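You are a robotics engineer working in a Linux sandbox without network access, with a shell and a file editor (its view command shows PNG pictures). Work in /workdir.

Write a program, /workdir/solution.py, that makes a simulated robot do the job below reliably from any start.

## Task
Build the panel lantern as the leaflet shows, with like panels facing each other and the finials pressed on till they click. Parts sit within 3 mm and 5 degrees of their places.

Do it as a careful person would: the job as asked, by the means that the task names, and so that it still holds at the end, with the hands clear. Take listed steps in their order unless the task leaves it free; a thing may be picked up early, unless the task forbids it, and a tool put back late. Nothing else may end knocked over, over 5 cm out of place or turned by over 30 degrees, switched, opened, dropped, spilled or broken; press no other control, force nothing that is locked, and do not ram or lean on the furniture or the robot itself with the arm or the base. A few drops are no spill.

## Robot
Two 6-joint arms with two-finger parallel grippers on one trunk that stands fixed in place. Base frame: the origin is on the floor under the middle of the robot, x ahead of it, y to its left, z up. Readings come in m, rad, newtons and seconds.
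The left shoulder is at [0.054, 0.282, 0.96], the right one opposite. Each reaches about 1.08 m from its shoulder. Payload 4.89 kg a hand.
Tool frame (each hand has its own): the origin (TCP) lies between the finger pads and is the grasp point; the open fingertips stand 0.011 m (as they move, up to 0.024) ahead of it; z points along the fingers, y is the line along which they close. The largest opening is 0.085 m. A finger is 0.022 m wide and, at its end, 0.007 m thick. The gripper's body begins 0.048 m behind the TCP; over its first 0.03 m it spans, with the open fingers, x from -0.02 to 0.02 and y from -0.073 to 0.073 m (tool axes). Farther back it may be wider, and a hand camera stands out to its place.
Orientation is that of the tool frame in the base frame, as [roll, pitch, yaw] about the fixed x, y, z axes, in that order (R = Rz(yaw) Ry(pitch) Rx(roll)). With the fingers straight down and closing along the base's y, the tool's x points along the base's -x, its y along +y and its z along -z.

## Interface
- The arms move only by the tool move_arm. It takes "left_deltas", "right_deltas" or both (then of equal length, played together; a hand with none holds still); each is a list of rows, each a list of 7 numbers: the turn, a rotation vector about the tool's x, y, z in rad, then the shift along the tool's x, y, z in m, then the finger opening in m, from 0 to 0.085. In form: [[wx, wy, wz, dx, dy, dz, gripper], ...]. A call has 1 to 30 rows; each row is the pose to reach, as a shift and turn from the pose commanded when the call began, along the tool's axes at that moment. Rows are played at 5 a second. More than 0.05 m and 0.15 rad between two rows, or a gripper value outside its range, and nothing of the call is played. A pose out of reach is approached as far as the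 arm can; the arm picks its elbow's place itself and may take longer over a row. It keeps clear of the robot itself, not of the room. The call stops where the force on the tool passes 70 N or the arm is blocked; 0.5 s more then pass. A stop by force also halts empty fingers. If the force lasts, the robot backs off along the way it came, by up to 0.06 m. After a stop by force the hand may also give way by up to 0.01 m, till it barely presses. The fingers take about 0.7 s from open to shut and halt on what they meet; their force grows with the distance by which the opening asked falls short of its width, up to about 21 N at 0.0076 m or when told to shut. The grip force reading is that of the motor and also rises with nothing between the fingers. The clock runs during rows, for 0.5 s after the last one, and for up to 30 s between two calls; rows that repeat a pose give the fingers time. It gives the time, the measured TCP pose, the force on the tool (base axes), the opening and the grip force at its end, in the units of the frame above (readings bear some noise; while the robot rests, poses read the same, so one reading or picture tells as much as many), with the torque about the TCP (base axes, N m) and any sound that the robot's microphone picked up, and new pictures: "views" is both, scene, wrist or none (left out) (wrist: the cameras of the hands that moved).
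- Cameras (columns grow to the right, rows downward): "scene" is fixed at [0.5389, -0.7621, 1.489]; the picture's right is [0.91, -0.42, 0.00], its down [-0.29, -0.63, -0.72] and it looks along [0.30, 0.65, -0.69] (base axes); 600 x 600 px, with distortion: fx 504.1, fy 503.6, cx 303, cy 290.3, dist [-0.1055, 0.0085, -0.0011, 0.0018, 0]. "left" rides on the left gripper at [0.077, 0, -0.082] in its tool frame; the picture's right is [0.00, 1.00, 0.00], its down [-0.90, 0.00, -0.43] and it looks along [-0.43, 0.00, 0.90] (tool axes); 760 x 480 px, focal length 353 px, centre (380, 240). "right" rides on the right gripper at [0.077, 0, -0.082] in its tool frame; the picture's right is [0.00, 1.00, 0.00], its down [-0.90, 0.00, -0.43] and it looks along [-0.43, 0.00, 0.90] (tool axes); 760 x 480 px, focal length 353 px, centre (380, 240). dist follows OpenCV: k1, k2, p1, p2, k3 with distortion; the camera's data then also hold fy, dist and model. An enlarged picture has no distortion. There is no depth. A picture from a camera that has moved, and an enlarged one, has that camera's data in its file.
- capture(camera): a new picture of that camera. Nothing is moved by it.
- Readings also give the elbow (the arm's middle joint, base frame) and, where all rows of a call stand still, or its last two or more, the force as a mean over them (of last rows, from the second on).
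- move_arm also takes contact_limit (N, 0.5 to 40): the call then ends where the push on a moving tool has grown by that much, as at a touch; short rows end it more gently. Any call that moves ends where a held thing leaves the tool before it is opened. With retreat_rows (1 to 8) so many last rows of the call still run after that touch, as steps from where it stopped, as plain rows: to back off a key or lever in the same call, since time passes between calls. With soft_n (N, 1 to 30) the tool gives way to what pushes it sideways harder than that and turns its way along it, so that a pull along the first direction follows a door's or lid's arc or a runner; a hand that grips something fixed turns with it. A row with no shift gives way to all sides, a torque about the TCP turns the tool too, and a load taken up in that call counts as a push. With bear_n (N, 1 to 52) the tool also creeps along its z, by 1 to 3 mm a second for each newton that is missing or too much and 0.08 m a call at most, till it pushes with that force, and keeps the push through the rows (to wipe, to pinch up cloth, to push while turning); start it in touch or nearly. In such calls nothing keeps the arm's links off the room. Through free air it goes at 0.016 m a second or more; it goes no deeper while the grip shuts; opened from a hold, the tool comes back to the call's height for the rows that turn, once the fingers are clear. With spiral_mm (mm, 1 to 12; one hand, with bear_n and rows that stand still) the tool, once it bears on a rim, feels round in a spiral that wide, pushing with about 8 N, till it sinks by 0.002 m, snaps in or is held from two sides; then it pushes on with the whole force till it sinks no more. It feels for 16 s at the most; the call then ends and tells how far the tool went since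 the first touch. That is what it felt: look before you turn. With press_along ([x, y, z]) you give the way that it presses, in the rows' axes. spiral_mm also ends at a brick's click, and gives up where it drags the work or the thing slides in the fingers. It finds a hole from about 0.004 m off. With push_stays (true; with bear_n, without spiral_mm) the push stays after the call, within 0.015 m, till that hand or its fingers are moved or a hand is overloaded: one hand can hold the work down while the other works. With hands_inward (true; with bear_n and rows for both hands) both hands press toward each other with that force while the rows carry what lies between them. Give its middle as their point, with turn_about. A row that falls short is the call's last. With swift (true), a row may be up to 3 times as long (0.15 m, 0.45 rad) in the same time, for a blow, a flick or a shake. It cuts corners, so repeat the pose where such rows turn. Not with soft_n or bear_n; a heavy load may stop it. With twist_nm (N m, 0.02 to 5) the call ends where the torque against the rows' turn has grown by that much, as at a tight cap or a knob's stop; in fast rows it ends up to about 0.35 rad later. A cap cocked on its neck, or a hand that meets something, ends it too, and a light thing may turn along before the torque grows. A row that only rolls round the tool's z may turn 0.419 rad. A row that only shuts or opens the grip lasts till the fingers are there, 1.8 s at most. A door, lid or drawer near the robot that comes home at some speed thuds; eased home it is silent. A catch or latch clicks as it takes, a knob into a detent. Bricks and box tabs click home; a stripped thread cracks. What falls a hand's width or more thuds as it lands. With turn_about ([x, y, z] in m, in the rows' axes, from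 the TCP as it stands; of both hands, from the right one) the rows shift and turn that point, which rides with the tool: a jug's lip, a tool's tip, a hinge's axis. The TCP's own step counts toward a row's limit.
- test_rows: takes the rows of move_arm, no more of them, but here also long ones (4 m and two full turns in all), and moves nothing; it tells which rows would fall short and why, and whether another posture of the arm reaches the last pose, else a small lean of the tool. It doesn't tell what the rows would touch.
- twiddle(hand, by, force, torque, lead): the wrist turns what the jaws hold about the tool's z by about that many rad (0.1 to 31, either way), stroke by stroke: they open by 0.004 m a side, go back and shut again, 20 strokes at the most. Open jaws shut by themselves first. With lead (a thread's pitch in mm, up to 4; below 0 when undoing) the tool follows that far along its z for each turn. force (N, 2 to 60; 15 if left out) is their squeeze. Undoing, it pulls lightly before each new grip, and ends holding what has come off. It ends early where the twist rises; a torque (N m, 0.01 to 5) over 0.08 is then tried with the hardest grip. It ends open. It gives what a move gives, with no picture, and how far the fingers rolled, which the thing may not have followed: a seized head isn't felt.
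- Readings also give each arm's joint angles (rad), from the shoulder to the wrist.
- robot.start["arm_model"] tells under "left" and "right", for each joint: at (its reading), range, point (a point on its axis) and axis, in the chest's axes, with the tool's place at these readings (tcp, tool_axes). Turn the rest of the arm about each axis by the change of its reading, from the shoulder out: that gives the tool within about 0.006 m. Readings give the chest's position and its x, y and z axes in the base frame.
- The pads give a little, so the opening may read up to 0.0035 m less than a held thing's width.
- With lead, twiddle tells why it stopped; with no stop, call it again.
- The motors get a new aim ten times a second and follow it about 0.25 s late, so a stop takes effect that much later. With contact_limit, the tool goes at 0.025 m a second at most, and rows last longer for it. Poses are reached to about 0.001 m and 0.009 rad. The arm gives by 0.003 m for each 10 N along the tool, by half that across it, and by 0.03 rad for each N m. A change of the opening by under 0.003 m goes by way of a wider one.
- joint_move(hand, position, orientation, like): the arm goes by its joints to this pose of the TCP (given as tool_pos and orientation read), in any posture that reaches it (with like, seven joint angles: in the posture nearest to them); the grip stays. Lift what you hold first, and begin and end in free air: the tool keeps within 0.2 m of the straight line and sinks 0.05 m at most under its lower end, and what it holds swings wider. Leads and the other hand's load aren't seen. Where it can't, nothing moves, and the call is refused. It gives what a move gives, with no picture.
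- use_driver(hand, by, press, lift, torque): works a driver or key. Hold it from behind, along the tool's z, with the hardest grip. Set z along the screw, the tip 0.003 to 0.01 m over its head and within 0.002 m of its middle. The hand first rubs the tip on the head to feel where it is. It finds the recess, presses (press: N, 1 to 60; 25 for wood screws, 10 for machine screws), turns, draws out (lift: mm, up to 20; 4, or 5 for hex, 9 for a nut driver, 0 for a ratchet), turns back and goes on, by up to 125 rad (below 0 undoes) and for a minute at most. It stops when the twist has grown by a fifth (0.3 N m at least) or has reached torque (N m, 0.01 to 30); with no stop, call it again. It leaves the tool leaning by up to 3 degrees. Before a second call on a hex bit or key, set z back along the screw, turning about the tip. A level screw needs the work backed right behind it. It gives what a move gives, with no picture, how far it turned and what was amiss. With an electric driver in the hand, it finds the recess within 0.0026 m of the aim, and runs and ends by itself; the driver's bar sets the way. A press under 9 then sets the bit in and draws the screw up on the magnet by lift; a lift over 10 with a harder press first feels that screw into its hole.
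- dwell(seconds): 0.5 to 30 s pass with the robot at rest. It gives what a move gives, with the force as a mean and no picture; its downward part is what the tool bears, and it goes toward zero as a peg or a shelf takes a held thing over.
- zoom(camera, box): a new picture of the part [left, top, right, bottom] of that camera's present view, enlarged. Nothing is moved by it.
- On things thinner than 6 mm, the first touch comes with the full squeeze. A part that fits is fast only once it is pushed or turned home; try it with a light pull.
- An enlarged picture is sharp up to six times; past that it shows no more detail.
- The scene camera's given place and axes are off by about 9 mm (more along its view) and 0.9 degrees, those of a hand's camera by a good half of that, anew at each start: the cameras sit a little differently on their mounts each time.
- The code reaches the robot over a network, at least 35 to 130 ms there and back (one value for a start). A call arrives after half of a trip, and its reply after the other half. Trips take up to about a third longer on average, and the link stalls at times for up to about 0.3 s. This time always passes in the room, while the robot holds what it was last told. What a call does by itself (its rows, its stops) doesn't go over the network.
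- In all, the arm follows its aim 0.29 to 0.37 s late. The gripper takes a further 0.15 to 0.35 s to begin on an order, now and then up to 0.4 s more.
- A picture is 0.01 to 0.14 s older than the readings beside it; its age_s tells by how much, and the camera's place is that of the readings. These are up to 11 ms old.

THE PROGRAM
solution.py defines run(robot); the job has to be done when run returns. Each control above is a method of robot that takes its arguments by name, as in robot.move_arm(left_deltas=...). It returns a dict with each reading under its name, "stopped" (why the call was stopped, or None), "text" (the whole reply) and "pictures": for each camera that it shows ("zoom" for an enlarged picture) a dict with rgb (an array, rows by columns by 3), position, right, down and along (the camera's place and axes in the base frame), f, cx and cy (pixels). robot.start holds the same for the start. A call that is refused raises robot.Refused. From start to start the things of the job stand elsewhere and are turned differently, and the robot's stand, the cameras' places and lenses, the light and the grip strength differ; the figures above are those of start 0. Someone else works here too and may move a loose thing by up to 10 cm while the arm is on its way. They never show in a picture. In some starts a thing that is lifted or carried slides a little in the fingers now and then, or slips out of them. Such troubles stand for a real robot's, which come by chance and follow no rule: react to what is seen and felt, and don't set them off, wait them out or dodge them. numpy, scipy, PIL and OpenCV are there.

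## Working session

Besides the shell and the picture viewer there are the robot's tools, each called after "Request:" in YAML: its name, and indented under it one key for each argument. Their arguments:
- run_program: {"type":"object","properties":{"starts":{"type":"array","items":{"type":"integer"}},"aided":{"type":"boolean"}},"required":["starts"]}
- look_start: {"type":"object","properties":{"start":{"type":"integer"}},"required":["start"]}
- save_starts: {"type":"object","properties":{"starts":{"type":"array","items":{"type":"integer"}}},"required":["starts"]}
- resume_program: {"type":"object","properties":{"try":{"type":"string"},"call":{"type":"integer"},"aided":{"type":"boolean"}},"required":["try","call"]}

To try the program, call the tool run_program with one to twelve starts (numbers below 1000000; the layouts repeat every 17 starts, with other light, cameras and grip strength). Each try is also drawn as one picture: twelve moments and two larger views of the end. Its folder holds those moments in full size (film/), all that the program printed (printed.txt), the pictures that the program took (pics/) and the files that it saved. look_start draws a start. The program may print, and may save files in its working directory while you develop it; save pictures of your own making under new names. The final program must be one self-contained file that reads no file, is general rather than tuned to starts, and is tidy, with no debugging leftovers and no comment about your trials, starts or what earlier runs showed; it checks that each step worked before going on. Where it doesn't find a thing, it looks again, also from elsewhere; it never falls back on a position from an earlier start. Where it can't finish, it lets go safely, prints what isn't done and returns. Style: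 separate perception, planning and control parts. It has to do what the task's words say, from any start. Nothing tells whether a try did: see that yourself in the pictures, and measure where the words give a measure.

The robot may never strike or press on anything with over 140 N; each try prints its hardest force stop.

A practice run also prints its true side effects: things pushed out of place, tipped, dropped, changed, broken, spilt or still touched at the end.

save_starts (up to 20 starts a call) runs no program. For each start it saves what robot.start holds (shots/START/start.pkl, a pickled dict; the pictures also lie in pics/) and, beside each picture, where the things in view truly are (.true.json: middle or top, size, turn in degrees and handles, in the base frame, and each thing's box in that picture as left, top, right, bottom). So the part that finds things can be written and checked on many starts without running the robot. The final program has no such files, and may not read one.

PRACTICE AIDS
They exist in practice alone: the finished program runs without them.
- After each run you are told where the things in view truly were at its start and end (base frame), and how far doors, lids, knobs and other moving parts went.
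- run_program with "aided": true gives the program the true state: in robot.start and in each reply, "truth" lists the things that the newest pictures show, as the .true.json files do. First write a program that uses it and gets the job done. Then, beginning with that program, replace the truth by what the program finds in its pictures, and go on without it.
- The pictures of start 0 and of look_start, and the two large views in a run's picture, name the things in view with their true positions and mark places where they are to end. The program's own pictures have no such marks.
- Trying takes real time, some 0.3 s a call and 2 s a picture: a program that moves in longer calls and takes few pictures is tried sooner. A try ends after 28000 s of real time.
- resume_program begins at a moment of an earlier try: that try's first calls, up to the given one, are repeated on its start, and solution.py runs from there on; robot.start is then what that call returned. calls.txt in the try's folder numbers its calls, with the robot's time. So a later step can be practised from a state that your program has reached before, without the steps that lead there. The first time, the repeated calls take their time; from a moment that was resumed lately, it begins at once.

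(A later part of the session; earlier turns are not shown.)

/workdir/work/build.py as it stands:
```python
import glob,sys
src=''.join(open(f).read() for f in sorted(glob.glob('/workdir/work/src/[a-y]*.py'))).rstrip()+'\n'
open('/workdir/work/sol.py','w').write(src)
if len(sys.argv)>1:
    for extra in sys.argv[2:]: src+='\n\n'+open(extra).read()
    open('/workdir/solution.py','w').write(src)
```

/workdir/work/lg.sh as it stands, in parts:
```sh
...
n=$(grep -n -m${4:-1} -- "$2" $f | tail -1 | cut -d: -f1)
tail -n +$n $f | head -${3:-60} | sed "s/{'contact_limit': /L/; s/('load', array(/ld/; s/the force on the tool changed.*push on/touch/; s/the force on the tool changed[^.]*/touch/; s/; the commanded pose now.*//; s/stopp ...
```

```bash
cd /workdir/work; python3 build.py x; cd ../runs; for r in 045_start1201 045_start306 ; do echo == $r; awk '/> install blue panel 0/{p=1} p' $r/log.txt | awk '/> insert/{q=1} /> sits/{q=0} q' | grep -v "view \|> measure\|> feel_in\|< feel\|> park\|< park\|ruled\|fit .* base\|> in_gr\|> send" | awk '/fit .* blue/{if(b++)next} !/fit .* blue/{b=0} 1' | sed -e 's/  */ /g' -e "s/{'contact_limit': \([0-9]*\)}/c\1/" -e "s/('load', array(/L/" -e 's/d0 .* dR/dR/' -e 's/; the commanded.*//' | cut -c1-185; done; for r in 045_*; do echo $r $(awk '/> install blue panel 0/{p=1} p' $r/log.txt | awk '/> insert/{q=1} /> sits/{q=0} q' | grep -c "contact_limit': 2") $(awk '/> install blue panel 0/{p=1} p' $r/log.txt | grep "contact_limit': [35]" | grep -o "F \[[^]]*\]\|stopped in row [0-9]*" | tr -s ' '); done
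```

```text
== 045_start1201
 308.0 > insert blue panel@[-19. 191. 81.] t1 left t76^ c11.3 (0.047, 2)
 311.4 #143 l 12 rows [ 24.1 55.4 257.4] e [-1.2 0.2 0.3] 0.17 F [-0.2 0.5 -0.9] w2.3 sl28 L[ 34.4, 0.4, 148.8])) 
 315.9 #144 r 17 rows [ -3.5 -108.3 201.4] e [ 0.9 -0.6 1.3] 0.32 F [ 0.3 0.1 -0.6] w85.4 sl139 
 315.9 fit 181 post [40, 41] 0.76/92 mid [ 57.7 -58.4 60.8] dR [0.1 0.2 0.2] tilt0.5 TRUE-fit [0.3 0.5 1.3] t0
 315.9 fit 182 post [40, 41] 0.79/92 mid [ 58.6 -58.1 60.1] dR [-0.1 0.5 -0.1] tilt0.8 TRUE-fit [-0.7 0.2 2.1] t0
 315.9 fit 183 post [40, 41] 0.68/140 mid [58.5 58. 60.7] dR [ 0.1 -0. -0.6] tilt0.2 TRUE-fit [-0.6 0. 1.4] t0
 315.9 fit 184 post [40, 41] 0.70/140 mid [59.2 58.8 60. ] dR [-0.3 0.2 -0.7] tilt0.3 TRUE-fit [-1.3 -0.8 2.2] t0
 315.9 fit 185 blue panel [40, 41] 0.69/201 mid [ 28.4 1.8 205.6] dR [ 2.2 -0.3 -0.4] tilt6.3 TRUE-fit [-0.5 0.3 0.6] t6
 315.9 < measure True
 317.6 #147 l 1 rows [ 25.1 55.1 256.8] e [-0.2 -0.5 -0.6] 0.34 F [-0.1 -0.3 -0.9] w2.3 sl20 L[ 35.6, -0.4, 147.9])) 
 319.0 #148 l 2 rows [ 47.3 55.4 257.2] e [-0. -0.2 -0.2] 0.22 F [-0.1 -1.1 -0.4] w2.3 sl11 L[ 58.2, -0. , 148.3])) 
 323.0 #149 l 15 rows [ 50.6 54.7 225.3] e [ 0.2 -0.9 -0.4] 0.25 F [-0.4 -0.6 -0.8] w2.3 sl10 c2 L[ 58.5, -0.7, 116.1])) 
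 327.5 #150 l 18 rows [ 50.9 55.1 199.9] e [-0.1 -0.5 1. ] 0.14 F [ 0.7 0.2 -0.1] w2.3 sl10 c3 L[54.9, -0.5, 90.6])) 
 327.5 fit 192 post [42, 43] 0.77/142 mid [ 55.8 -58.7 61.3] dR [-0. 0.1 0.3] tilt1.4 TRUE-fit [0.1 0.7 0.9] t1
 327.5 fit 193 post [42, 43] 0.78/142 mid [ 55.9 -58.7 61.5] dR [ 0. -0.1 0.3] tilt1.6 TRUE-fit [-0. 0.7 0.7] t1
 327.5 fit 194 post [42, 43] 0.67/192 mid [57.4 59.3 60.4] dR [-0.6 0.6 0.6] tilt1.7 TRUE-fit [-1.5 -1.2 1.8] t2
 327.5 fit 195 post [42, 43] 0.68/182 mid [58.2 60.2 59.7] dR [-0.8 0.8 0.6] tilt1.5 TRUE-fit [-2.2 -2.1 2.5] t2
 327.5 fit 196 blue panel [42, 43] 0.68/194 mid [ 52.9 -1. 150.6] dR [-0.3 0.1 0. ] tilt2.0 TRUE-fit [-0. 0.1 0.5] t2
 327.5 < measure True
 327.5 < in_grooves False
 331.9 #153 l 14 rows [ 24.7 55.5 256.1] e [-0.4 -0.3 -1. ] 0.22 F [-0.2 -0.1 0.1] w2.3 sl20 L[ 35.4, -0.6, 147.6])) 
 336.8 #154 r 19 rows [-72.5 -9. 198.5] e [-0.8 -0.6 -1.6] 0.27 F [ 0.5 0.1 -0.9] w85.4 sl173 
 336.8 fit 203 post [44, 45] 0.75/140 mid [ 57.9 -58.6 60.8] dR [ 0.2 0.1 -0.7] tilt0.6 TRUE-fit [0. 0.7 1.4] t0
 336.8 fit 204 post [44, 45] 0.75/139 mid [ 58.6 -59.1 60.2] dR [ 0.4 0.4 -0.7] tilt1.0 TRUE-fit [-0.7 1.1 2. ] t0
 336.8 fit 205 post [44, 45] 0.82/107 mid [58.4 58. 60.8] dR [-0.1 -0.1 -0.2] tilt0.2 TRUE-fit [-0.4 0.1 1.4] t0
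 336.8 fit 206 post [44, 45] 0.82/106 mid [58. 57.9 60.9] dR [-0.2 -0.2 -0.3] tilt0.5 TRUE-fit [-0.1 0.1 1.2] t0
 336.8 fit 207 blue panel [44, 45] 0.70/199 mid [ 29.6 0.5 206.5] dR [0. 0.1 0.5] tilt5.5 TRUE-fit [ 0.3 -0.5 0.6] t5
 336.8 < measure True
 338.7 #157 l 1 rows [ 25.1 54.9 255.8] e [-0.1 0.2 -1.6] 0.18 F [0.9 0.1 0.7] w2.3 sl21 L[ 35.9, -0.1, 147. ])) 
 340.0 #158 l 2 rows [ 47.6 54.2 257.9] e [ 0.4 -0.4 0.5] 0.21 F [-0.3 -0.4 -0.8] w2.3 sl9 L[ 58.2, -0.8, 149.1])) 
 344.0 #159 l 15 rows [ 50. 55.5 225.5] e [-0.3 0.8 -0.2] 0.18 F [-0.4 0.3 -0.3] w2.3 sl9 c2 L[ 57.7, 0.5, 116.4])) 
 348.6 #160 l 18 rows [ 51. 54.7 198.6] e [ 0. -0. -0.2] 0.21 F [-0.9 0.3 -0.2] w2.3 sl9 c3 L[55.5, -0.3, 89.3])) 
 348.6 fit 214 post [46, 47] 0.72/180 mid [ 56. -58.3 61.3] dR [-0.3 0.3 -0.1] tilt1.1 TRUE-fit [-0.1 0.4 0.9] t1
 348.6 fit 215 post [46, 47] 0.69/174 mid [ 57.8 -59.4 59.9] dR [0.6 1.6 0.1] tilt0.8 TRUE-fit [-1.9 1.4 2.3] t1
 348.6 fit 216 post [46, 47] 0.73/194 mid [57. 57.7 61. ] dR [-0.2 0.4 -0.3] tilt1.8 TRUE-fit [-1. 0.3 1.2] t1
 348.6 fit 217 post [46, 47] 0.73/194 mid [57. 57.7 61.1] dR [-0.3 0.5 -0.4] tilt1.8 TRUE-fit [-1.1 0.4 1.1] t1
 348.6 fit 218 blue panel [46, 47] 0.70/182 mid [ 53.4 -0.7 148.9] dR [ 0. -0. 0.1] tilt2.3 TRUE-fit [-0.5 -0.2 1.2] t2
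 348.6 < measure True
 348.6 < in_grooves True
 352.4 #163 l 11 rows [ 52.5 54.8 156.7] e [-0. -0.9 1. ] 0.28 F [-0.1 0. -0.6] w2.3 sl7 c5 L[56.9, -0.5, 47.5])) 
 352.4 < send_home True
 353.9 #164 l 1 rows [ 52.6 54.8 156.9] e [ 0.1 -0.5 0.8] 0.15 F [-0.4 -0.1 0.8] w20.1 sl7 
 356.5 #165 l 8 rows [ 51.7 93.4 203.2] e [0.8 0.3 0.5] 0.16 F [-0.4 0.5 0.4] w20.1 sl6 
== 045_start306
 239.5 > insert blue panel@[-19. 190. 81.] t1 left t76^ c10.6 (0.047, 2)
 243.3 #113 l 14 rows [ 25.7 55.7 258. ] e [0.9 0.9 0.5] 0.11 F [ 0.4 -0.6 0.6] w2.5 sl28 L[ 36.6, 0.8, 149.2])) 
 247.8 #114 r 17 rows [ -4.1 -107.1 200.8] e [-0.3 0.4 0.4] 0.24 F [ 0. -0.1 -0.7] w85.2 sl139 
 247.8 fit 161 post [33, 34] 0.78/78 mid [ 57.2 -58.2 60.4] dR [ 0.1 -0.3 -0.4] tilt0.2 TRUE-fit [ 0.5 -0.2 1.8] t0
 247.8 fit 162 post [33, 34] 0.79/79 mid [ 57.4 -58.1 60.1] dR [ 0. -0.2 -0.4] tilt0.1 TRUE-fit [ 0.2 -0.2 2.2] t0
 247.8 fit 163 post [33, 34] 0.70/131 mid [57.1 58. 60.4] dR [ 0.2 -0.3 -0.7] tilt0.3 TRUE-fit [0.5 0.7 1.9] t0
 247.8 fit 164 post [33, 34] 0.72/131 mid [57.9 58.9 59.3] dR [-0.2 -0. -0.7] tilt0.2 TRUE-fit [-0.3 -0.3 3. ] t0
 247.8 fit 165 blue panel [33, 34] 0.69/207 mid [ 31.1 2.2 207.9] dR [ 0.2 0.2 -0.1] tilt5.5 TRUE-fit [-1.5 -0.5 2.3] t5
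 247.8 < measure True
 249.4 #117 l 1 rows [ 23.8 53.5 259.3] e [0.5 0.1 1.5] 0.31 F [-0.1 -0.1 -0.7] w2.5 sl30 L[ 34.9, 0.2, 149.9])) 
 250.8 #118 l 2 rows [ 45.4 53.7 257.5] e [ 0.1 0.3 -0.4] 0.34 F [-0.6 1.2 -0.3] w2.5 sl11 L[ 57.5, 0.1, 148.4])) 
 254.8 #119 l 15 rows [ 48.4 53. 225.9] e [ 0.1 -0.5 -0.2] 0.51 F [-0.3 1.1 0.1] w2.5 sl11 c2 L[ 57.9, -0.9, 116.6])) 
 259.3 #120 l 18 rows [ 49.4 53.4 198.6] e [ 0.4 -0.1 -0.7] 0.07 F [ 0.9 1.1 -0.1] w2.5 sl8 c3 L[54.1, -0.3, 88.9])) 
 259.3 fit 172 post [35, 36] 0.78/144 mid [ 55.3 -58.4 60.2] dR [0.1 0.1 0.1] tilt2.1 TRUE-fit [-0.7 0. 2.1] t2
 259.3 fit 173 post [35, 36] 0.79/142 mid [ 55.6 -58.3 59.9] dR [0.1 0.1 0. ] tilt2.1 TRUE-fit [-1. -0.1 2.3] t2
 259.3 fit 174 post [35, 36] 0.70/196 mid [55.9 59.4 59.8] dR [-0.7 0.5 0.1] tilt1.9 TRUE-fit [-1.3 -0.7 2.5] t2
 259.3 fit 175 post [35, 36] 0.70/191 mid [56.1 59.6 59.5] dR [-0.6 0.4 0.2] tilt1.9 TRUE-fit [-1.5 -1. 2.8] t2
 259.3 fit 176 blue panel [35, 36] 0.65/193 mid [ 51.8 -0.4 148.1] dR [-0.1 0. -0.1] tilt2.1 TRUE-fit [-0.2 -0.9 2.1] t2
 259.3 < measure True
 259.3 < in_grooves False
 263.9 #123 l 15 rows [ 22.6 54.1 258.7] e [-0.6 0.6 0.5] 0.15 F [-0.3 -0.3 -0.1] w2.5 sl30 L[ 34. , 0.4, 149.1])) 
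 268.8 #124 r 19 rows [-70.9 -8.7 199.5] e [ 0.2 -0.5 -0.9] 0.36 F [-0.4 0. 0. ] w85.2 sl173 
 268.8 fit 183 post [37, 38] 0.81/123 mid [ 57.6 -57.9 60.2] dR [-0.2 0.2 -0.7] tilt0.1 TRUE-fit [ 0. -0.5 2.1] t0
 268.8 fit 184 post [37, 38] 0.82/123 mid [ 58.4 -58.4 59.4] dR [ 0.1 0.6 -0.6] tilt0.5 TRUE-fit [-0.8 0. 2.8] t0
 268.8 fit 185 post [37, 38] 0.84/72 mid [57.3 58.6 60.4] dR [-0.4 0.1 -0.4] tilt0.2 TRUE-fit [ 0.3 -0. 1.9] t0
 268.8 fit 186 post [37, 38] 0.84/72 mid [57.5 58.7 60.2] dR [-0.3 0.2 -0.3] tilt0.2 TRUE-fit [ 0.2 -0.1 2. ] t0
 268.8 fit 187 blue panel [37, 38] 0.70/198 mid [ 28. 0. 208.3] dR [ 0.1 -0. 0.1] tilt5.7 TRUE-fit [-0.4 -0.4 2. ] t6
 268.8 < measure True
 270.4 #127 l 1 rows [ 23.9 54.3 258.2] e [ 0.2 -0.4 -0. ] 0.31 F [-0.3 -0.8 0.2] w2.5 sl30 L[ 35.2, 0.3, 148.5])) 
 271.9 #128 l 2 rows [ 46.4 54.8 258.8] e [0.7 0.1 0.5] 0.32 F [-0.9 -0.3 -0.1] w2.5 sl10 L[ 58. , 0. , 149.6])) 
 275.9 #129 l 15 rows [ 48.7 54.5 226.6] e [-0.1 -0.2 0.1] 0.07 F [0.4 0.5 0. ] w2.5 sl10 c2 L[ 57.2, 0.2, 116.8])) 
 280.4 #130 l 18 rows [ 49.2 54.9 199.3] e [-0.3 0.1 -0.4] 0.21 F [ 0.2 -0.4 0.8] w2.5 sl10 c3 L[53.8, 0.2, 89.5])) 
 280.4 fit 194 post [39, 40] 0.75/191 mid [ 55.8 -58.3 60.3] dR [ 0.1 0. -0. ] tilt1.9 TRUE-fit [-1.2 -0.1 2. ] t2
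 280.4 fit 195 post [39, 40] 0.77/191 mid [ 56.2 -58.5 60.4] dR [-0.1 -0.3 0.1] tilt2.2 TRUE-fit [-1.6 0.2 1.9] t2
 280.4 fit 196 post [39, 40] 0.76/144 mid [55.7 58.4 60.1] dR [ 0.2 0.4 -0.5] tilt1.8 TRUE-fit [-1.1 0.2 2.2] t2
 280.4 fit 197 post [39, 40] 0.75/145 mid [55.8 58.5 59.8] dR [ 0.2 0.6 -0.4] tilt1.6 TRUE-fit [-1.2 0.2 2.5] t2
 280.4 fit 198 blue panel [39, 40] 0.68/185 mid [ 52. 0.3 149.2] dR [ 0. -0. 0.1] tilt2.1 TRUE-fit [-0.4 0.3 2.1] t2
 280.4 < measure True
 280.4 < in_grooves True
 284.2 #133 l 11 rows [ 51.3 54.5 156.2] e [-0.3 -0.1 -0.3] 0.25 F [-0.1 0. 0.2] w2.5 sl8 c5 L[55.8, -0.4, 46.6])) 
 284.2 < send_home True
 285.8 #134 l 1 rows [ 51.3 54.5 156.3] e [-0.2 -0.1 -0.1] 0.25 F [ 0.4 1. -0.6] w20.0 sl8 
 288.3 #135 l 8 rows [ 49.9 91.7 203.8] e [0.3 0.1 0.3] 0.21 F [-0.1 0.2 0. ] w20.0 sl9 
045_start1201 2 F [ 0.7 0.2 -0.1] F [-0.9 0.3 -0.2] F [-0.1 0. -0.6]
045_start1207 1 F [ 0. -0.4 -1. ] F [ 0.3 0. -0.4]
045_start1303 1 F [ 1.3 0. -0.6] F [-0.2 0.4 0.2]
045_start1309 1 F [ 0.1 0.4 -0.1] F [1.3 0.1 1. ]
045_start306 2 F [ 0.9 1.1 -0.1] F [ 0.2 -0.4 0.8] F [-0.1 0. 0.2]
045_start317 1 F [-0.4 0.4 -0.5] F [-0.8 0.5 2.9]
045_start323 1 F [0.2 0.6 0.2] F [ 0.3 0.2 -0.3]
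045_start334 1 F [ 0.7 -0.1 0.4] F [0.3 0.1 0.5]
045_start340 1 F [-0.6 -0.6 0.9] F [ 0.2 1. -0.2]
045_start901 2 F [ 0.4 0.1 -0.4] F [1.2 0.7 0.3]
045_start912 1 F [0.6 0.3 0.3] F [ 0.3 -0.4 -0.7]
045_start918 1 F [-0.4 -0.5 0.6] F [-0.7 0.2 -0.5]
```

```bash
cd /workdir/work; python3 build.py x; cp -r src src_046; cp ../solution.py solution_046.py; tail -3 ../solution.py; wc -l ../solution.py
```

```text
            job.hands.park(arm)
    missing = [shape.name for shape, number in BUILD_ORDER if (shape, number) not in job.scene.built]
    print(f'Not done: {", ".join(missing)}.' if missing else 'The lantern is built.')
2270 ../solution.py
```

Request:
run_program:
  starts: [1400,1401,1402,1403,1404,1405,1406,1407,1408,1409,1410,1411]

```text
start 1400: the program ran to its end; ended at 887 s after 399 calls; force stops 0; side effects: none; picture: runs/046_start1400/film.png
truly, at the start (base frame, m): battery candle middle [0.658, -0.192, 0.768], turned -166.0 degrees; opal chimney middle [0.726, -0.088, 0.789], turned 40.0 degrees; grooved post middle [0.719, 0.3, 0.835], turned -90.0 degrees; grooved post middle [0.784, 0.3, 0.835], turned -90.0 degrees; grooved post middle [0.849, 0.3, 0.835], turned -90.0 degrees; grooved post middle [0.914, 0.3, 0.835], turned -90.0 degrees; fabric panel middle [0.85, 0.19, 0.811], turned -90.0 degrees; fabric panel middle [0.718, 0.19, 0.811], turned -90.0 degrees; fabric panel middle [0.915, 0.19, 0.811], turned -90.0 degrees; fabric panel middle [0.785, 0.19, 0.811], turned -90.0 degrees; crown frame middle [0.864, -0.2, 0.769], turned -90.0 degrees; opal diffuser middle [0.851, -0.4, 0.765], turned -122.0 degrees; finial middle [0.656, -0.339, 0.752], turned -51.0 degrees; finial middle [0.708, 0.108, 0.764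], turned -55.0 degrees; finial middle [0.73, 0.038, 0.764], turned -4.0 degrees; finial middle [0.676, -0.437, 0.752], turned -32.0 degrees
truly, at the end (base frame, m): grooved post middle [0.811, -0.058, 0.839], turned -178.0 degrees; grooved post middle [0.927, 0.058, 0.839], turned -90.0 degrees; grooved post middle [0.927, -0.058, 0.839], turned 0.0 degrees; grooved post middle [0.811, 0.057, 0.839], turned -90.0 degrees; fabric panel middle [0.811, -0.001, 0.837], turned -90.0 degrees; fabric panel middle [0.869, -0.058, 0.837], turned 180.0 degrees; fabric panel middle [0.868, 0.057, 0.837], turned 0.0 degrees; crown frame middle [0.869, -0.001, 0.903], turned -90.0 degrees; opal diffuser middle [0.868, -0.001, 0.915], turned -90.0 degrees; finial middle [0.811, -0.058, 0.921], turned -5.0 degrees; finial middle [0.927, 0.058, 0.921], turned -55.0 degrees; finial middle [0.927, -0.058, 0.921], turned -49.0 degrees; finial middle [0.811, 0.057, 0.921], turned -77.0 degrees
The lantern is built.

start 1401: the program ran to its end; ended at 856 s after 391 calls; force stops 0; side effects: none; picture: runs/046_start1401/film.png
truly, at the start (base frame, m): battery candle middle [0.642, 0.234, 0.761], turned -120.0 degrees; opal chimney middle [0.724, -0.141, 0.789], turned 12.0 degrees; grooved post middle [0.719, 0.3, 0.835], turned -90.0 degrees; grooved post middle [0.784, 0.3, 0.835], turned -90.0 degrees; grooved post middle [0.849, 0.3, 0.835], turned -90.0 degrees; grooved post middle [0.914, 0.3, 0.835], turned -90.0 degrees; fabric panel middle [0.85, 0.19, 0.811], turned -90.0 degrees; fabric panel middle [0.718, 0.19, 0.812], turned -90.0 degrees; fabric panel middle [0.915, 0.19, 0.811], turned -90.0 degrees; fabric panel middle [0.785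, 0.19, 0.811], turned -90.0 degrees; crown frame middle [0.864, -0.2, 0.769], turned -90.0 degrees; opal diffuser middle [0.894, -0.446, 0.761], turned -113.0 degrees; finial middle [1.007, -0.107, 0.752], turned 124.0 degrees; finial middle [0.638, -0.082, 0.752], turned -67.0 degrees; finial middle [0.718, 0.027, 0.764], turned 107.0 degrees; finial middle [0.646, -0.031, 0.752], turned -24.0 degrees
truly, at the end (base frame, m): battery candle middle [0.868, 0.0, 0.799], turned -120.0 degrees; grooved post middle [0.811, -0.058, 0.839], turned -179.0 degrees; grooved post middle [0.927, 0.057, 0.839], turned -90.0 degrees; grooved post middle [0.927, -0.058, 0.839], turned -1.0 degrees; grooved post middle [0.811, 0.058, 0.839], turned -90.0 degrees; fabric panel middle [0.811, 0.0, 0.837], turned -90.0 degrees; fabric panel middle [0.869, -0.058, 0.837], turned -180.0 degrees; fabric panel middle [0.927, 0.0, 0.837], turned -90.0 degrees; fabric panel middle [0.869, 0.057, 0.837], turned 0.0 degrees; crown frame middle [0.868, 0.0, 0.903], turned -90.0 degrees; opal diffuser middle [0.868, 0.0, 0.915], turned -90.0 degrees; finial middle [0.811, 0.058, 0.921], turned 170.0 degrees; finial middle [0.811, -0.058, 0.921], turned -67.0 degrees; finial middle [0.927, -0.058, 0.921], turned 62.0 degrees; finial middle [0.927, 0.057, 0.921], turned 6.0 degrees
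The lantern is built.

start 1402: the program ran to its end; ended at 1039 s after 496 calls; force stops 0; side effects: none; picture: runs/046_start1402/film.png
truly, at the start (base frame, m): battery candle middle [0.701, 0.187, 0.773], turned -128.0 degrees; opal chimney middle [0.679, -0.003, 0.789], turned 25.0 degrees; grooved post middle [0.719, 0.4, 0.835], turned -90.0 degrees; grooved post middle [0.784, 0.4, 0.835], turned -90.0 degrees; grooved post middle [0.849, 0.4, 0.835], turned -90.0 degrees; grooved post middle [0.914, 0.4, 0.835], turned -90.0 degrees; fabric panel middle [0.85, 0.29, 0.811], turned -90.0 degrees; fabric panel middle [0.718, 0.29, 0.811], turned -90.0 degrees; fabric panel middle [0.915, 0.29, 0.811], turned -90.0 degrees; fabric panel middle [0.785, 0.29, 0.811], turned -90.0 degrees; crown frame middle [0.864, -0.1, 0.769], turned -90.0 degrees; opal diffuser middle [0.727, -0.282, 0.765], turned -94.0 degrees; finial middle [0.976, 0.043, 0.752], turned -51.0 degrees; finial middle [0.742, 0.015, 0.764], turned 149.0 degrees; finial middle [0.877, -0.203, 0.764], turned 123.0 degrees; finial middle [0.854, -0.306, 0.764], turned 28.0 degrees
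truly, at the end (base frame, m): battery candle middle [0.869, 0.1, 0.799], turned -158.0 degrees; opal chimney middle [0.868, 0.1, 0.815], turned 39.0 degrees; grooved post middle [0.811, 0.041, 0.839], turned -91.0 degrees; grooved post middle [0.927, 0.041, 0.839], turned -90.0 degrees; grooved post middle [0.811, 0.157, 0.839], turned -90.0 degrees; grooved post middle [0.927, 0.157, 0.839], turned -90.0 degrees; fabric panel middle [0.927, 0.1, 0.837], turned -90.0 degrees; fabric panel middle [0.869, 0.158, 0.837], turned 0.0 degrees; fabric panel middle [0.811, 0.1, 0.837], turned -90.0 degrees; fabric panel middle [0.869, 0.041, 0.837], turned 0.0 degrees; crown frame middle [0.87, 0.099, 0.903], turned -90.0 degrees; opal diffuser middle [0.87, 0.099, 0.915], turned -90.0 degrees; finial middle [0.927, 0.041, 0.921], turned -81.0 degrees; finial middle [0.927, 0.157, 0.921], turned 164.0 degrees; finial middle [0.811, 0.041, 0.921], turned 138.0 degrees; finial middle [0.811, 0.158, 0.921], turned 42.0 degrees
Trying again: the finial has not clicked, or has come loose again.
Trying again: the finial has not clicked, or has come loose again.
Trying again: the finial has not clicked, or has come loose again.
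Trying again: the finial has not clicked, or has come loose again.
Not done: finial.

start 1403: the program ran to its end; ended at 868 s after 395 calls; force stops 0; side effects: none; picture: runs/046_start1403/film.png
truly, at the start (base frame, m): battery candle middle [0.64, 0.196, 0.761], turned -70.0 degrees; opal chimney middle [0.735, -0.205, 0.789], turned 87.0 degrees; grooved post middle [0.719, 0.2, 0.835], turned -90.0 degrees; grooved post middle [0.784, 0.2, 0.835], turned -90.0 degrees; grooved post middle [0.849, 0.2, 0.835], turned -90.0 degrees; grooved post middle [0.914, 0.2, 0.835], turned -90.0 degrees; fabric panel middle [0.85, 0.09, 0.811], turned -90.0 degrees; fabric panel middle [0.718, 0.09, 0.812], turned -90.0 degrees; fabric panel middle [0.915, 0.09, 0.811], turned -90.0 degrees; fabric panel middle [0.785, 0.09, 0.811], turned -90.0 degrees; crown frame middle [0.864, -0.3, 0.769], turned -90.0 degrees; opal diffuser middle [0.937, -0.514, 0.765], turned -46.0 degrees; finial middle [0.653, -0.167, 0.75], turned 93.0 degrees; finial middle [0.765, -0.542, 0.752], turned -90.0 degrees; finial middle [0.728, -0.044, 0.764], turned 47.0 degrees; finial middle [0.732, -0.122, 0.764], turned 51.0 degrees
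truly, at the end (base frame, m): battery candle middle [0.869, -0.1, 0.799], turned -86.0 degrees; grooved post middle [0.927, -0.158, 0.839], turned -90.0 degrees; grooved post middle [0.927, -0.042, 0.839], turned -90.0 degrees; grooved post middle [0.811, -0.158, 0.839], turned 180.0 degrees; grooved post middle [0.811, -0.042, 0.839], turned 180.0 degrees; fabric panel middle [0.87, -0.158, 0.837], turned -180.0 degrees; fabric panel middle [0.811, -0.1, 0.837], turned -90.0 degrees; fabric panel middle [0.869, -0.042, 0.837], turned 0.0 degrees; crown frame middle [0.87, -0.101, 0.903], turned -90.0 degrees; opal diffuser middle [0.87, -0.101, 0.915], turned 0.0 degrees; finial middle [0.811, -0.042, 0.921], turned 145.0 degrees; finial middle [0.811, -0.158, 0.921], turned -90.0 degrees; finial middle [0.927, -0.042, 0.921], turned 32.0 degrees; finial middle [0.927, -0.158, 0.921], turned 21.0 degrees
The lantern is built.

start 1404: the program ran to its end; ended at 817 s after 387 calls; force stops 0; side effects: none; picture: runs/046_start1404/film.png
truly, at the start (base frame, m): battery candle middle [0.679, -0.248, 0.773], turned -93.0 degrees; opal chimney middle [0.643, -0.184, 0.783], turned 84.0 degrees; grooved post middle [0.719, 0.3, 0.835], turned -90.0 degrees; grooved post middle [0.784, 0.3, 0.835], turned -90.0 degrees; grooved post middle [0.849, 0.3, 0.835], turned -90.0 degrees; grooved post middle [0.914, 0.3, 0.835], turned -90.0 degrees; fabric panel middle [0.85, 0.19, 0.811], turned -90.0 degrees; fabric panel middle [0.718, 0.19, 0.811], turned -90.0 degrees; fabric panel middle [0.915, 0.19, 0.811], turned -90.0 degrees; fabric panel middle [0.785, 0.19, 0.811], turned -90.0 degrees; crown frame middle [0.864, -0.2,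 0.769], turned -90.0 degrees; opal diffuser middle [0.864, -0.444, 0.761], turned -124.0 degrees; finial middle [0.624, 0.039, 0.752], turned -138.0 degrees; finial middle [0.744, -0.282, 0.764], turned -43.0 degrees; finial middle [0.703, -0.107, 0.764], turned 33.0 degrees; finial middle [0.956, -0.313, 0.764], turned -151.0 degrees
truly, at the end (base frame, m): opal chimney middle [0.869, 0.0, 0.815], turned 100.0 degrees; grooved post middle [0.811, -0.059, 0.839], turned 179.0 degrees; grooved post middle [0.927, 0.057, 0.839], turned -90.0 degrees; grooved post middle [0.927, -0.058, 0.839], turned -1.0 degrees; grooved post middle [0.811, 0.058, 0.839], turned -90.0 degrees; fabric panel middle [0.811, 0.0, 0.837], turned -90.0 degrees; fabric panel middle [0.869, -0.059, 0.837], turned -180.0 degrees; fabric panel middle [0.927, 0.0, 0.837], turned -90.0 degrees; fabric panel middle [0.869, 0.057, 0.837], turned 0.0 degrees; crown frame middle [0.87, -0.001, 0.903], turned -90.0 degrees; opal diffuser middle [0.87, 0.0, 0.915], turned -90.0 degrees; finial middle [0.927, 0.057, 0.921], turned -93.0 degrees; finial middle [0.811, -0.059, 0.921], turned -13.0 degrees; finial middle [0.927, -0.058, 0.921], turned -12.0 degrees; finial middle [0.811, 0.058, 0.921], turned -136.0 degrees
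The lantern is built.

start 1405: the program ran to its end; ended at 871 s after 401 calls; force stops 0; side effects: none; picture: runs/046_start1405/film.png
truly, at the start (base frame, m): battery candle middle [0.728, 0.165, 0.773], turned 179.0 degrees; opal chimney middle [0.783, -0.402, 0.789], turned 144.0 degrees; grooved post middle [0.769, 0.3, 0.835], turned -90.0 degrees; grooved post middle [0.834, 0.3, 0.835], turned -90.0 degrees; grooved post middle [0.899, 0.3, 0.835], turned -90.0 degrees; grooved post middle [0.964, 0.3, 0.835], turned -90.0 degrees; fabric panel middle [0.9, 0.19, 0.811], turned -90.0 degrees; fabric panel middle [0.768, 0.19, 0.811], turned -90.0 degrees; fabric panel middle [0.965, 0.19, 0.811], turned -90.0 degrees; fabric panel middle [0.835, 0.19, 0.811], turned -90.0 degrees; crown frame middle [0.914, -0.2, 0.769], turned -90.0 degrees; opal diffuser middle [0.953, -0.425, 0.763], turned -20.0 degrees; finial middle [0.687, -0.198, 0.752], turned 103.0 degrees; finial middle [0.792, -0.182, 0.764], turned -22.0 degrees; finial middle [0.701, -0.124, 0.752], turned 104.0 degrees; finial middle [0.729, -0.041, 0.764], turned -91.0 degrees
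truly, at the end (base frame, m): battery candle middle [0.919, -0.001, 0.799], turned 163.0 degrees; grooved post middle [0.977, -0.059, 0.839], turned -91.0 degrees; grooved post middle [0.977, 0.058, 0.839], turned -90.0 degrees; grooved post middle [0.861, -0.058, 0.839], turned -90.0 degrees; grooved post middle [0.861, 0.058, 0.839], turned -90.0 degrees; fabric panel middle [0.977, -0.001, 0.837], turned -90.0 degrees; fabric panel middle [0.919, -0.058, 0.837], turned -180.0 degrees; fabric panel middle [0.861, -0.001, 0.837], turned -90.0 degrees; fabric panel middle [0.919, 0.058, 0.837], turned 0.0 degrees; crown frame middle [0.919, -0.001, 0.903], turned -90.0 degrees; opal diffuser middle [0.92, -0.002, 0.915], turned 0.0 degrees; finial middle [0.861, 0.057, 0.921], turned 119.0 degrees; finial middle [0.977, -0.058, 0.921], turned -155.0 degrees; finial middle [0.861, -0.058, 0.921], turned 118.0 degrees; finial middle [0.977, 0.058, 0.921], turned -106.0 degrees
The lantern is built.

start 1406: the program ran to its end; ended at 903 s after 418 calls; force stops 0; side effects: none; picture: runs/046_start1406/film.png
truly, at the start (base frame, m): battery candle middle [0.638, 0.03, 0.761], turned 67.0 degrees; opal chimney middle [0.646, -0.436, 0.766], turned -52.0 degrees; grooved post middle [0.719, 0.3, 0.835], turned -90.0 degrees; grooved post middle [0.784, 0.3, 0.835], turned -90.0 degrees; grooved post middle [0.849, 0.3, 0.835], turned -90.0 degrees; grooved post middle [0.914, 0.3, 0.835], turned -90.0 degrees; fabric panel middle [0.85, 0.19, 0.811], turned -90.0 degrees; fabric panel middle [0.718, 0.19, 0.812], turned -90.0 degrees; fabric panel middle [0.915, 0.19, 0.811], turned -90.0 degrees; fabric panel middle [0.785,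 0.19, 0.811], turned -90.0 degrees; crown frame middle [0.864, -0.2, 0.769], turned -90.0 degrees; opal diffuser middle [0.878, -0.406, 0.765], turned -146.0 degrees; finial middle [0.733, -0.142, 0.764], turned 25.0 degrees; finial middle [0.813, 0.13, 0.764], turned -7.0 degrees; finial middle [0.641, -0.07, 0.752], turned 167.0 degrees; finial middle [0.655, -0.292, 0.75], turned -92.0 degrees
truly, at the end (base frame, m): battery candle middle [0.869, -0.001, 0.799], turned 87.0 degrees; grooved post middle [0.811, -0.058, 0.839], turned 180.0 degrees; grooved post middle [0.927, 0.057, 0.839], turned -89.0 degrees; grooved post middle [0.927, -0.059, 0.839], turned -1.0 degrees; grooved post middle [0.811, 0.057, 0.839], turned -90.0 degrees; fabric panel middle [0.811, 0.0, 0.837], turned -90.0 degrees; fabric panel middle [0.869, -0.058, 0.837], turned 180.0 degrees; fabric panel middle [0.927, -0.001, 0.837], turned -90.0 degrees; fabric panel middle [0.869, 0.057, 0.837], turned 0.0 degrees; crown frame middle [0.869, 0.0, 0.903], turned -90.0 degrees; opal diffuser middle [0.868, 0.0, 0.915], turned -90.0 degrees; finial middle [0.927, -0.059, 0.921], turned -3.0 degrees; finial middle [0.927, 0.057, 0.921], turned -111.0 degrees; finial middle [0.811, -0.058, 0.921], turned 167.0 degrees; finial middle [0.811, 0.058, 0.921], turned 30.0 degrees
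The lantern is built.

start 1407: the program ran to its end; ended at 899 s after 423 calls; force stops 0; side effects: none; picture: runs/046_start1407/film.png
truly, at the start (base frame, m): battery candle middle [0.646, -0.052, 0.761], turned -105.0 degrees; opal chimney middle [0.688, -0.384, 0.789], turned 94.0 degrees; grooved post middle [0.719, 0.25, 0.835], turned -90.0 degrees; grooved post middle [0.784, 0.25, 0.835], turned -90.0 degrees; grooved post middle [0.849, 0.25, 0.835], turned -90.0 degrees; grooved post middle [0.914, 0.25, 0.835], turned -90.0 degrees; fabric panel middle [0.85, 0.14, 0.811], turned -90.0 degrees; fabric panel middle [0.718, 0.14, 0.811], turned -90.0 degrees; fabric panel middle [0.915, 0.14, 0.811], turned -90.0 degrees; fabric panel middle [0.785, 0.14, 0.811], turned -90.0 degrees; crown frame middle [0.864, -0.25, 0.769], turned -90.0 degrees; opal diffuser middle [0.867, -0.492, 0.761], turned -45.0 degrees; finial middle [0.809, 0.062, 0.764], turned 165.0 degrees; finial middle [0.7, -0.452, 0.764], turned 138.0 degrees; finial middle [0.727, -0.498, 0.752], turned -131.0 degrees; finial middle [0.763, -0.132, 0.764], turned -114.0 degrees
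truly, at the end (base frame, m): battery candle middle [0.869, -0.05, 0.799], turned -90.0 degrees; grooved post middle [0.927, -0.108, 0.839], turned -90.0 degrees; grooved post middle [0.927, 0.008, 0.839], turned -89.0 degrees; grooved post middle [0.811, -0.109, 0.839], turned -90.0 degrees; grooved post middle [0.811, 0.008, 0.839], turned -90.0 degrees; fabric panel middle [0.927, -0.05, 0.837], turned -90.0 degrees; fabric panel middle [0.869, -0.109, 0.837], turned -180.0 degrees; fabric panel middle [0.811, -0.05, 0.837], turned -90.0 degrees; fabric panel middle [0.869, 0.007, 0.837], turned 0.0 degrees; crown frame middle [0.87, -0.05, 0.903], turned -90.0 degrees; opal diffuser middle [0.87, -0.05, 0.915], turned 0.0 degrees; finial middle [0.927, 0.008, 0.921], turned -98.0 degrees; finial middle [0.811, 0.008, 0.921], turned 138.0 degrees; finial middle [0.811, -0.109, 0.921], turned -115.0 degrees; finial middle [0.927, -0.108, 0.921], turned -144.0 degrees
The lantern is built.

start 1408: the program ran to its end; ended at 911 s after 429 calls; force stops 0; side effects: none; picture: runs/046_start1408/film.png
truly, at the start (base frame, m): battery candle middle [0.742, -0.186, 0.773], turned 158.0 degrees; opal chimney middle [0.675, -0.299, 0.789], turned 82.0 degrees; grooved post middle [0.719, 0.35, 0.835], turned -90.0 degrees; grooved post middle [0.784, 0.35, 0.835], turned -90.0 degrees; grooved post middle [0.849, 0.35, 0.835], turned -90.0 degrees; grooved post middle [0.914, 0.35, 0.835], turned -90.0 degrees; fabric panel middle [0.85, 0.24, 0.811], turned -90.0 degrees; fabric panel middle [0.718, 0.24, 0.811], turned -90.0 degrees; fabric panel middle [0.915, 0.24, 0.811], turned -90.0 degrees; fabric panel middle [0.785,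 0.24, 0.811], turned -90.0 degrees; crown frame middle [0.864, -0.15, 0.769], turned -90.0 degrees; opal diffuser middle [0.831, -0.312, 0.765], turned -25.0 degrees; finial middle [0.717, -0.355, 0.764], turned 151.0 degrees; finial middle [0.756, -0.05, 0.764], turned -147.0 degrees; finial middle [0.663, -0.041, 0.752], turned -81.0 degrees; finial middle [0.988, -0.174, 0.752], turned -107.0 degrees
truly, at the end (base frame, m): grooved post middle [0.927, -0.008, 0.839], turned -89.0 degrees; grooved post middle [0.811, -0.008, 0.839], turned -90.0 degrees; grooved post middle [0.927, 0.108, 0.839], turned -90.0 degrees; grooved post middle [0.811, 0.108, 0.839], turned -90.0 degrees; fabric panel middle [0.811, 0.049, 0.837], turned -90.0 degrees; fabric panel middle [0.869, 0.107, 0.837], turned 0.0 degrees; fabric panel middle [0.926, 0.049, 0.837], turned -90.0 degrees; fabric panel middle [0.869, -0.009, 0.837], turned 0.0 degrees; crown frame middle [0.87, 0.049, 0.903], turned -90.0 degrees; opal diffuser middle [0.869, 0.049, 0.915], turned 0.0 degrees; finial middle [0.811, 0.108, 0.921], turned 151.0 degrees; finial middle [0.927, -0.009, 0.921], turned -131.0 degrees; finial middle [0.927, 0.108, 0.921], turned -156.0 degrees; finial middle [0.811, -0.008, 0.921], turned -78.0 degrees
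Trying again: the post slipped out of the fingers.
The lantern is built.

start 1409: the program ran to its end; ended at 925 s after 431 calls; force stops 0; side effects: none; picture: runs/046_start1409/film.png
truly, at the start (base frame, m): battery candle middle [0.723, 0.143, 0.773], turned 55.0 degrees; opal chimney middle [0.71, -0.435, 0.766], turned -9.0 degrees; grooved post middle [0.719, 0.35, 0.835], turned -90.0 degrees; grooved post middle [0.784, 0.35, 0.835], turned -90.0 degrees; grooved post middle [0.849, 0.35, 0.835], turned -90.0 degrees; grooved post middle [0.914, 0.35, 0.835], turned -90.0 degrees; fabric panel middle [0.85, 0.24, 0.811], turned -90.0 degrees; fabric panel middle [0.718, 0.24, 0.811], turned -90.0 degrees; fabric panel middle [0.915, 0.24, 0.811], turned -90.0 degrees; fabric panel middle [0.785, 0.24, 0.811], turned -90.0 degrees; crown frame middle [0.864, -0.15, 0.769], turned -90.0 degrees; opal diffuser middle [0.832, -0.373, 0.763], turned -10.0 degrees; finial middle [0.849, 0.164, 0.764], turned -4.0 degrees; finial middle [0.922, -0.301, 0.764], turned -15.0 degrees; finial middle [0.752, -0.287, 0.764], turned 9.0 degrees; finial middle [0.693, -0.026, 0.764], turned -75.0 degrees
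truly, at the end (base frame, m): battery candle middle [0.87, 0.05, 0.799], turned 39.0 degrees; grooved post middle [0.927, -0.008, 0.839], turned -91.0 degrees; grooved post middle [0.811, -0.008, 0.839], turned 180.0 degrees; grooved post middle [0.927, 0.108, 0.839], turned -90.0 degrees; grooved post middle [0.811, 0.108, 0.839], turned -90.0 degrees; fabric panel middle [0.811, 0.051, 0.837], turned -90.0 degrees; fabric panel middle [0.87, 0.108, 0.837], turned 0.0 degrees; fabric panel middle [0.927, 0.05, 0.837], turned -90.0 degrees; fabric panel middle [0.869, -0.008, 0.837], turned 0.0 degrees; crown frame middle [0.869, 0.05, 0.903], turned -90.0 degrees; opal diffuser middle [0.869, 0.05, 0.915], turned 0.0 degrees; finial middle [0.927, -0.008, 0.921], turned -112.0 degrees; finial middle [0.811, 0.108, 0.921], turned -15.0 degrees; finial middle [0.811, -0.008, 0.921], turned 39.0 degrees; finial middle [0.927, 0.108, 0.921], turned -31.0 degrees
The lantern is built.

start 1410: the program ran to its end; ended at 1062 s after 492 calls; force stops 0; side effects: none; picture: runs/046_start1410/film.png
truly, at the start (base frame, m): battery candle middle [0.653, -0.121, 0.767], turned -167.0 degrees; opal chimney middle [0.819, -0.342, 0.782], turned -180.0 degrees; grooved post middle [0.719, 0.4, 0.835], turned -90.0 degrees; grooved post middle [0.784, 0.4, 0.835], turned -90.0 degrees; grooved post middle [0.849, 0.4, 0.835], turned -90.0 degrees; grooved post middle [0.914, 0.4, 0.835], turned -90.0 degrees; fabric panel middle [0.85, 0.29, 0.811], turned -90.0 degrees; fabric panel middle [0.718, 0.29, 0.811], turned -90.0 degrees; fabric panel middle [0.915, 0.29, 0.811], turned -90.0 degrees; fabric panel middle [0.785, 0.29, 0.811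], turned -90.0 degrees; crown frame middle [0.864, -0.1, 0.769], turned -90.0 degrees; opal diffuser middle [0.703, -0.295, 0.765], turned -95.0 degrees; finial middle [0.641, -0.057, 0.752], turned -17.0 degrees; finial middle [0.742, 0.116, 0.764], turned -127.0 degrees; finial middle [0.68, 0.142, 0.764], turned -85.0 degrees; finial middle [0.658, -0.203, 0.752], turned 102.0 degrees
truly, at the end (base frame, m): battery candle middle [0.869, 0.099, 0.799], turned -138.0 degrees; grooved post middle [0.811, 0.042, 0.839], turned 90.0 degrees; grooved post middle [0.927, 0.041, 0.839], turned -90.0 degrees; grooved post middle [0.811, 0.158, 0.839], turned -90.0 degrees; grooved post middle [0.927, 0.158, 0.839], turned -91.0 degrees; fabric panel middle [0.927, 0.1, 0.837], turned -90.0 degrees; fabric panel middle [0.869, 0.158, 0.837], turned 0.0 degrees; fabric panel middle [0.811, 0.1, 0.837], turned -90.0 degrees; fabric panel middle [0.87, 0.042, 0.837], turned 0.0 degrees; crown frame middle [0.869, 0.1, 0.903], turned -90.0 degrees; opal diffuser middle [0.87, 0.1, 0.915], turned -90.0 degrees; finial middle [0.811, 0.042, 0.921], turned 8.0 degrees; finial middle [0.927, 0.041, 0.921], turned -127.0 degrees; finial middle [0.927, 0.158, 0.921], turned -53.0 degrees; finial middle [0.811, 0.158, 0.921], turned 133.0 degrees
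Trying again: the post slipped out of the fingers.
Trying again: the finial cannot be taken straight to its place.
The lantern is built.

start 1411: the program ran to its end; ended at 874 s after 390 calls; force stops 0; side effects: none; picture: runs/046_start1411/film.png
truly, at the start (base frame, m): battery candle middle [0.705, 0.177, 0.767], turned 114.0 degrees; opal chimney middle [0.707, -0.474, 0.765], turned 162.0 degrees; grooved post middle [0.769, 0.3, 0.835], turned -90.0 degrees; grooved post middle [0.834, 0.3, 0.835], turned -90.0 degrees; grooved post middle [0.899, 0.3, 0.835], turned -90.0 degrees; grooved post middle [0.964, 0.3, 0.835], turned -90.0 degrees; fabric panel middle [0.9, 0.19, 0.811], turned -90.0 degrees; fabric panel middle [0.768, 0.19, 0.812], turned -90.0 degrees; fabric panel middle [0.965, 0.19, 0.811], turned -90.0 degrees; fabric panel middle [0.835, 0.19, 0.811], turned -90.0 degrees; crown frame middle [0.914, -0.2, 0.769], turned -90.0 degrees; opal diffuser middle [0.895, -0.451, 0.76], turned 117.0 degrees; finial middle [0.728, -0.346, 0.764], turned -95.0 degrees; finial middle [0.766, -0.036, 0.764], turned 123.0 degrees; finial middle [0.841, -0.338, 0.764], turned 104.0 degrees; finial middle [0.91, -0.319, 0.764], turned -122.0 degrees
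truly, at the end (base frame, m): battery candle middle [0.919, -0.001, 0.799], turned 117.0 degrees; grooved post middle [0.977, -0.058, 0.839], turned -90.0 degrees; grooved post middle [0.977, 0.057, 0.839], turned -90.0 degrees; grooved post middle [0.861, -0.058, 0.839], turned -90.0 degrees; grooved post middle [0.861, 0.058, 0.839], turned -90.0 degrees; fabric panel middle [0.977, 0.0, 0.837], turned -90.0 degrees; fabric panel middle [0.919, -0.058, 0.837], turned -179.0 degrees; fabric panel middle [0.861, -0.001, 0.837], turned -90.0 degrees; fabric panel middle [0.92, 0.057, 0.837], turned 0.0 degrees; crown frame middle [0.919, -0.001, 0.903], turned -90.0 degrees; opal diffuser middle [0.92, 0.0, 0.915], turned 180.0 degrees; finial middle [0.977, -0.058, 0.921], turned 10.0 degrees; finial middle [0.977, 0.057, 0.921], turned 109.0 degrees; finial middle [0.861, -0.058, 0.921], turned 134.0 degrees; finial middle [0.861, 0.058, 0.921], turned -122.0 degrees
The lantern is built.
```

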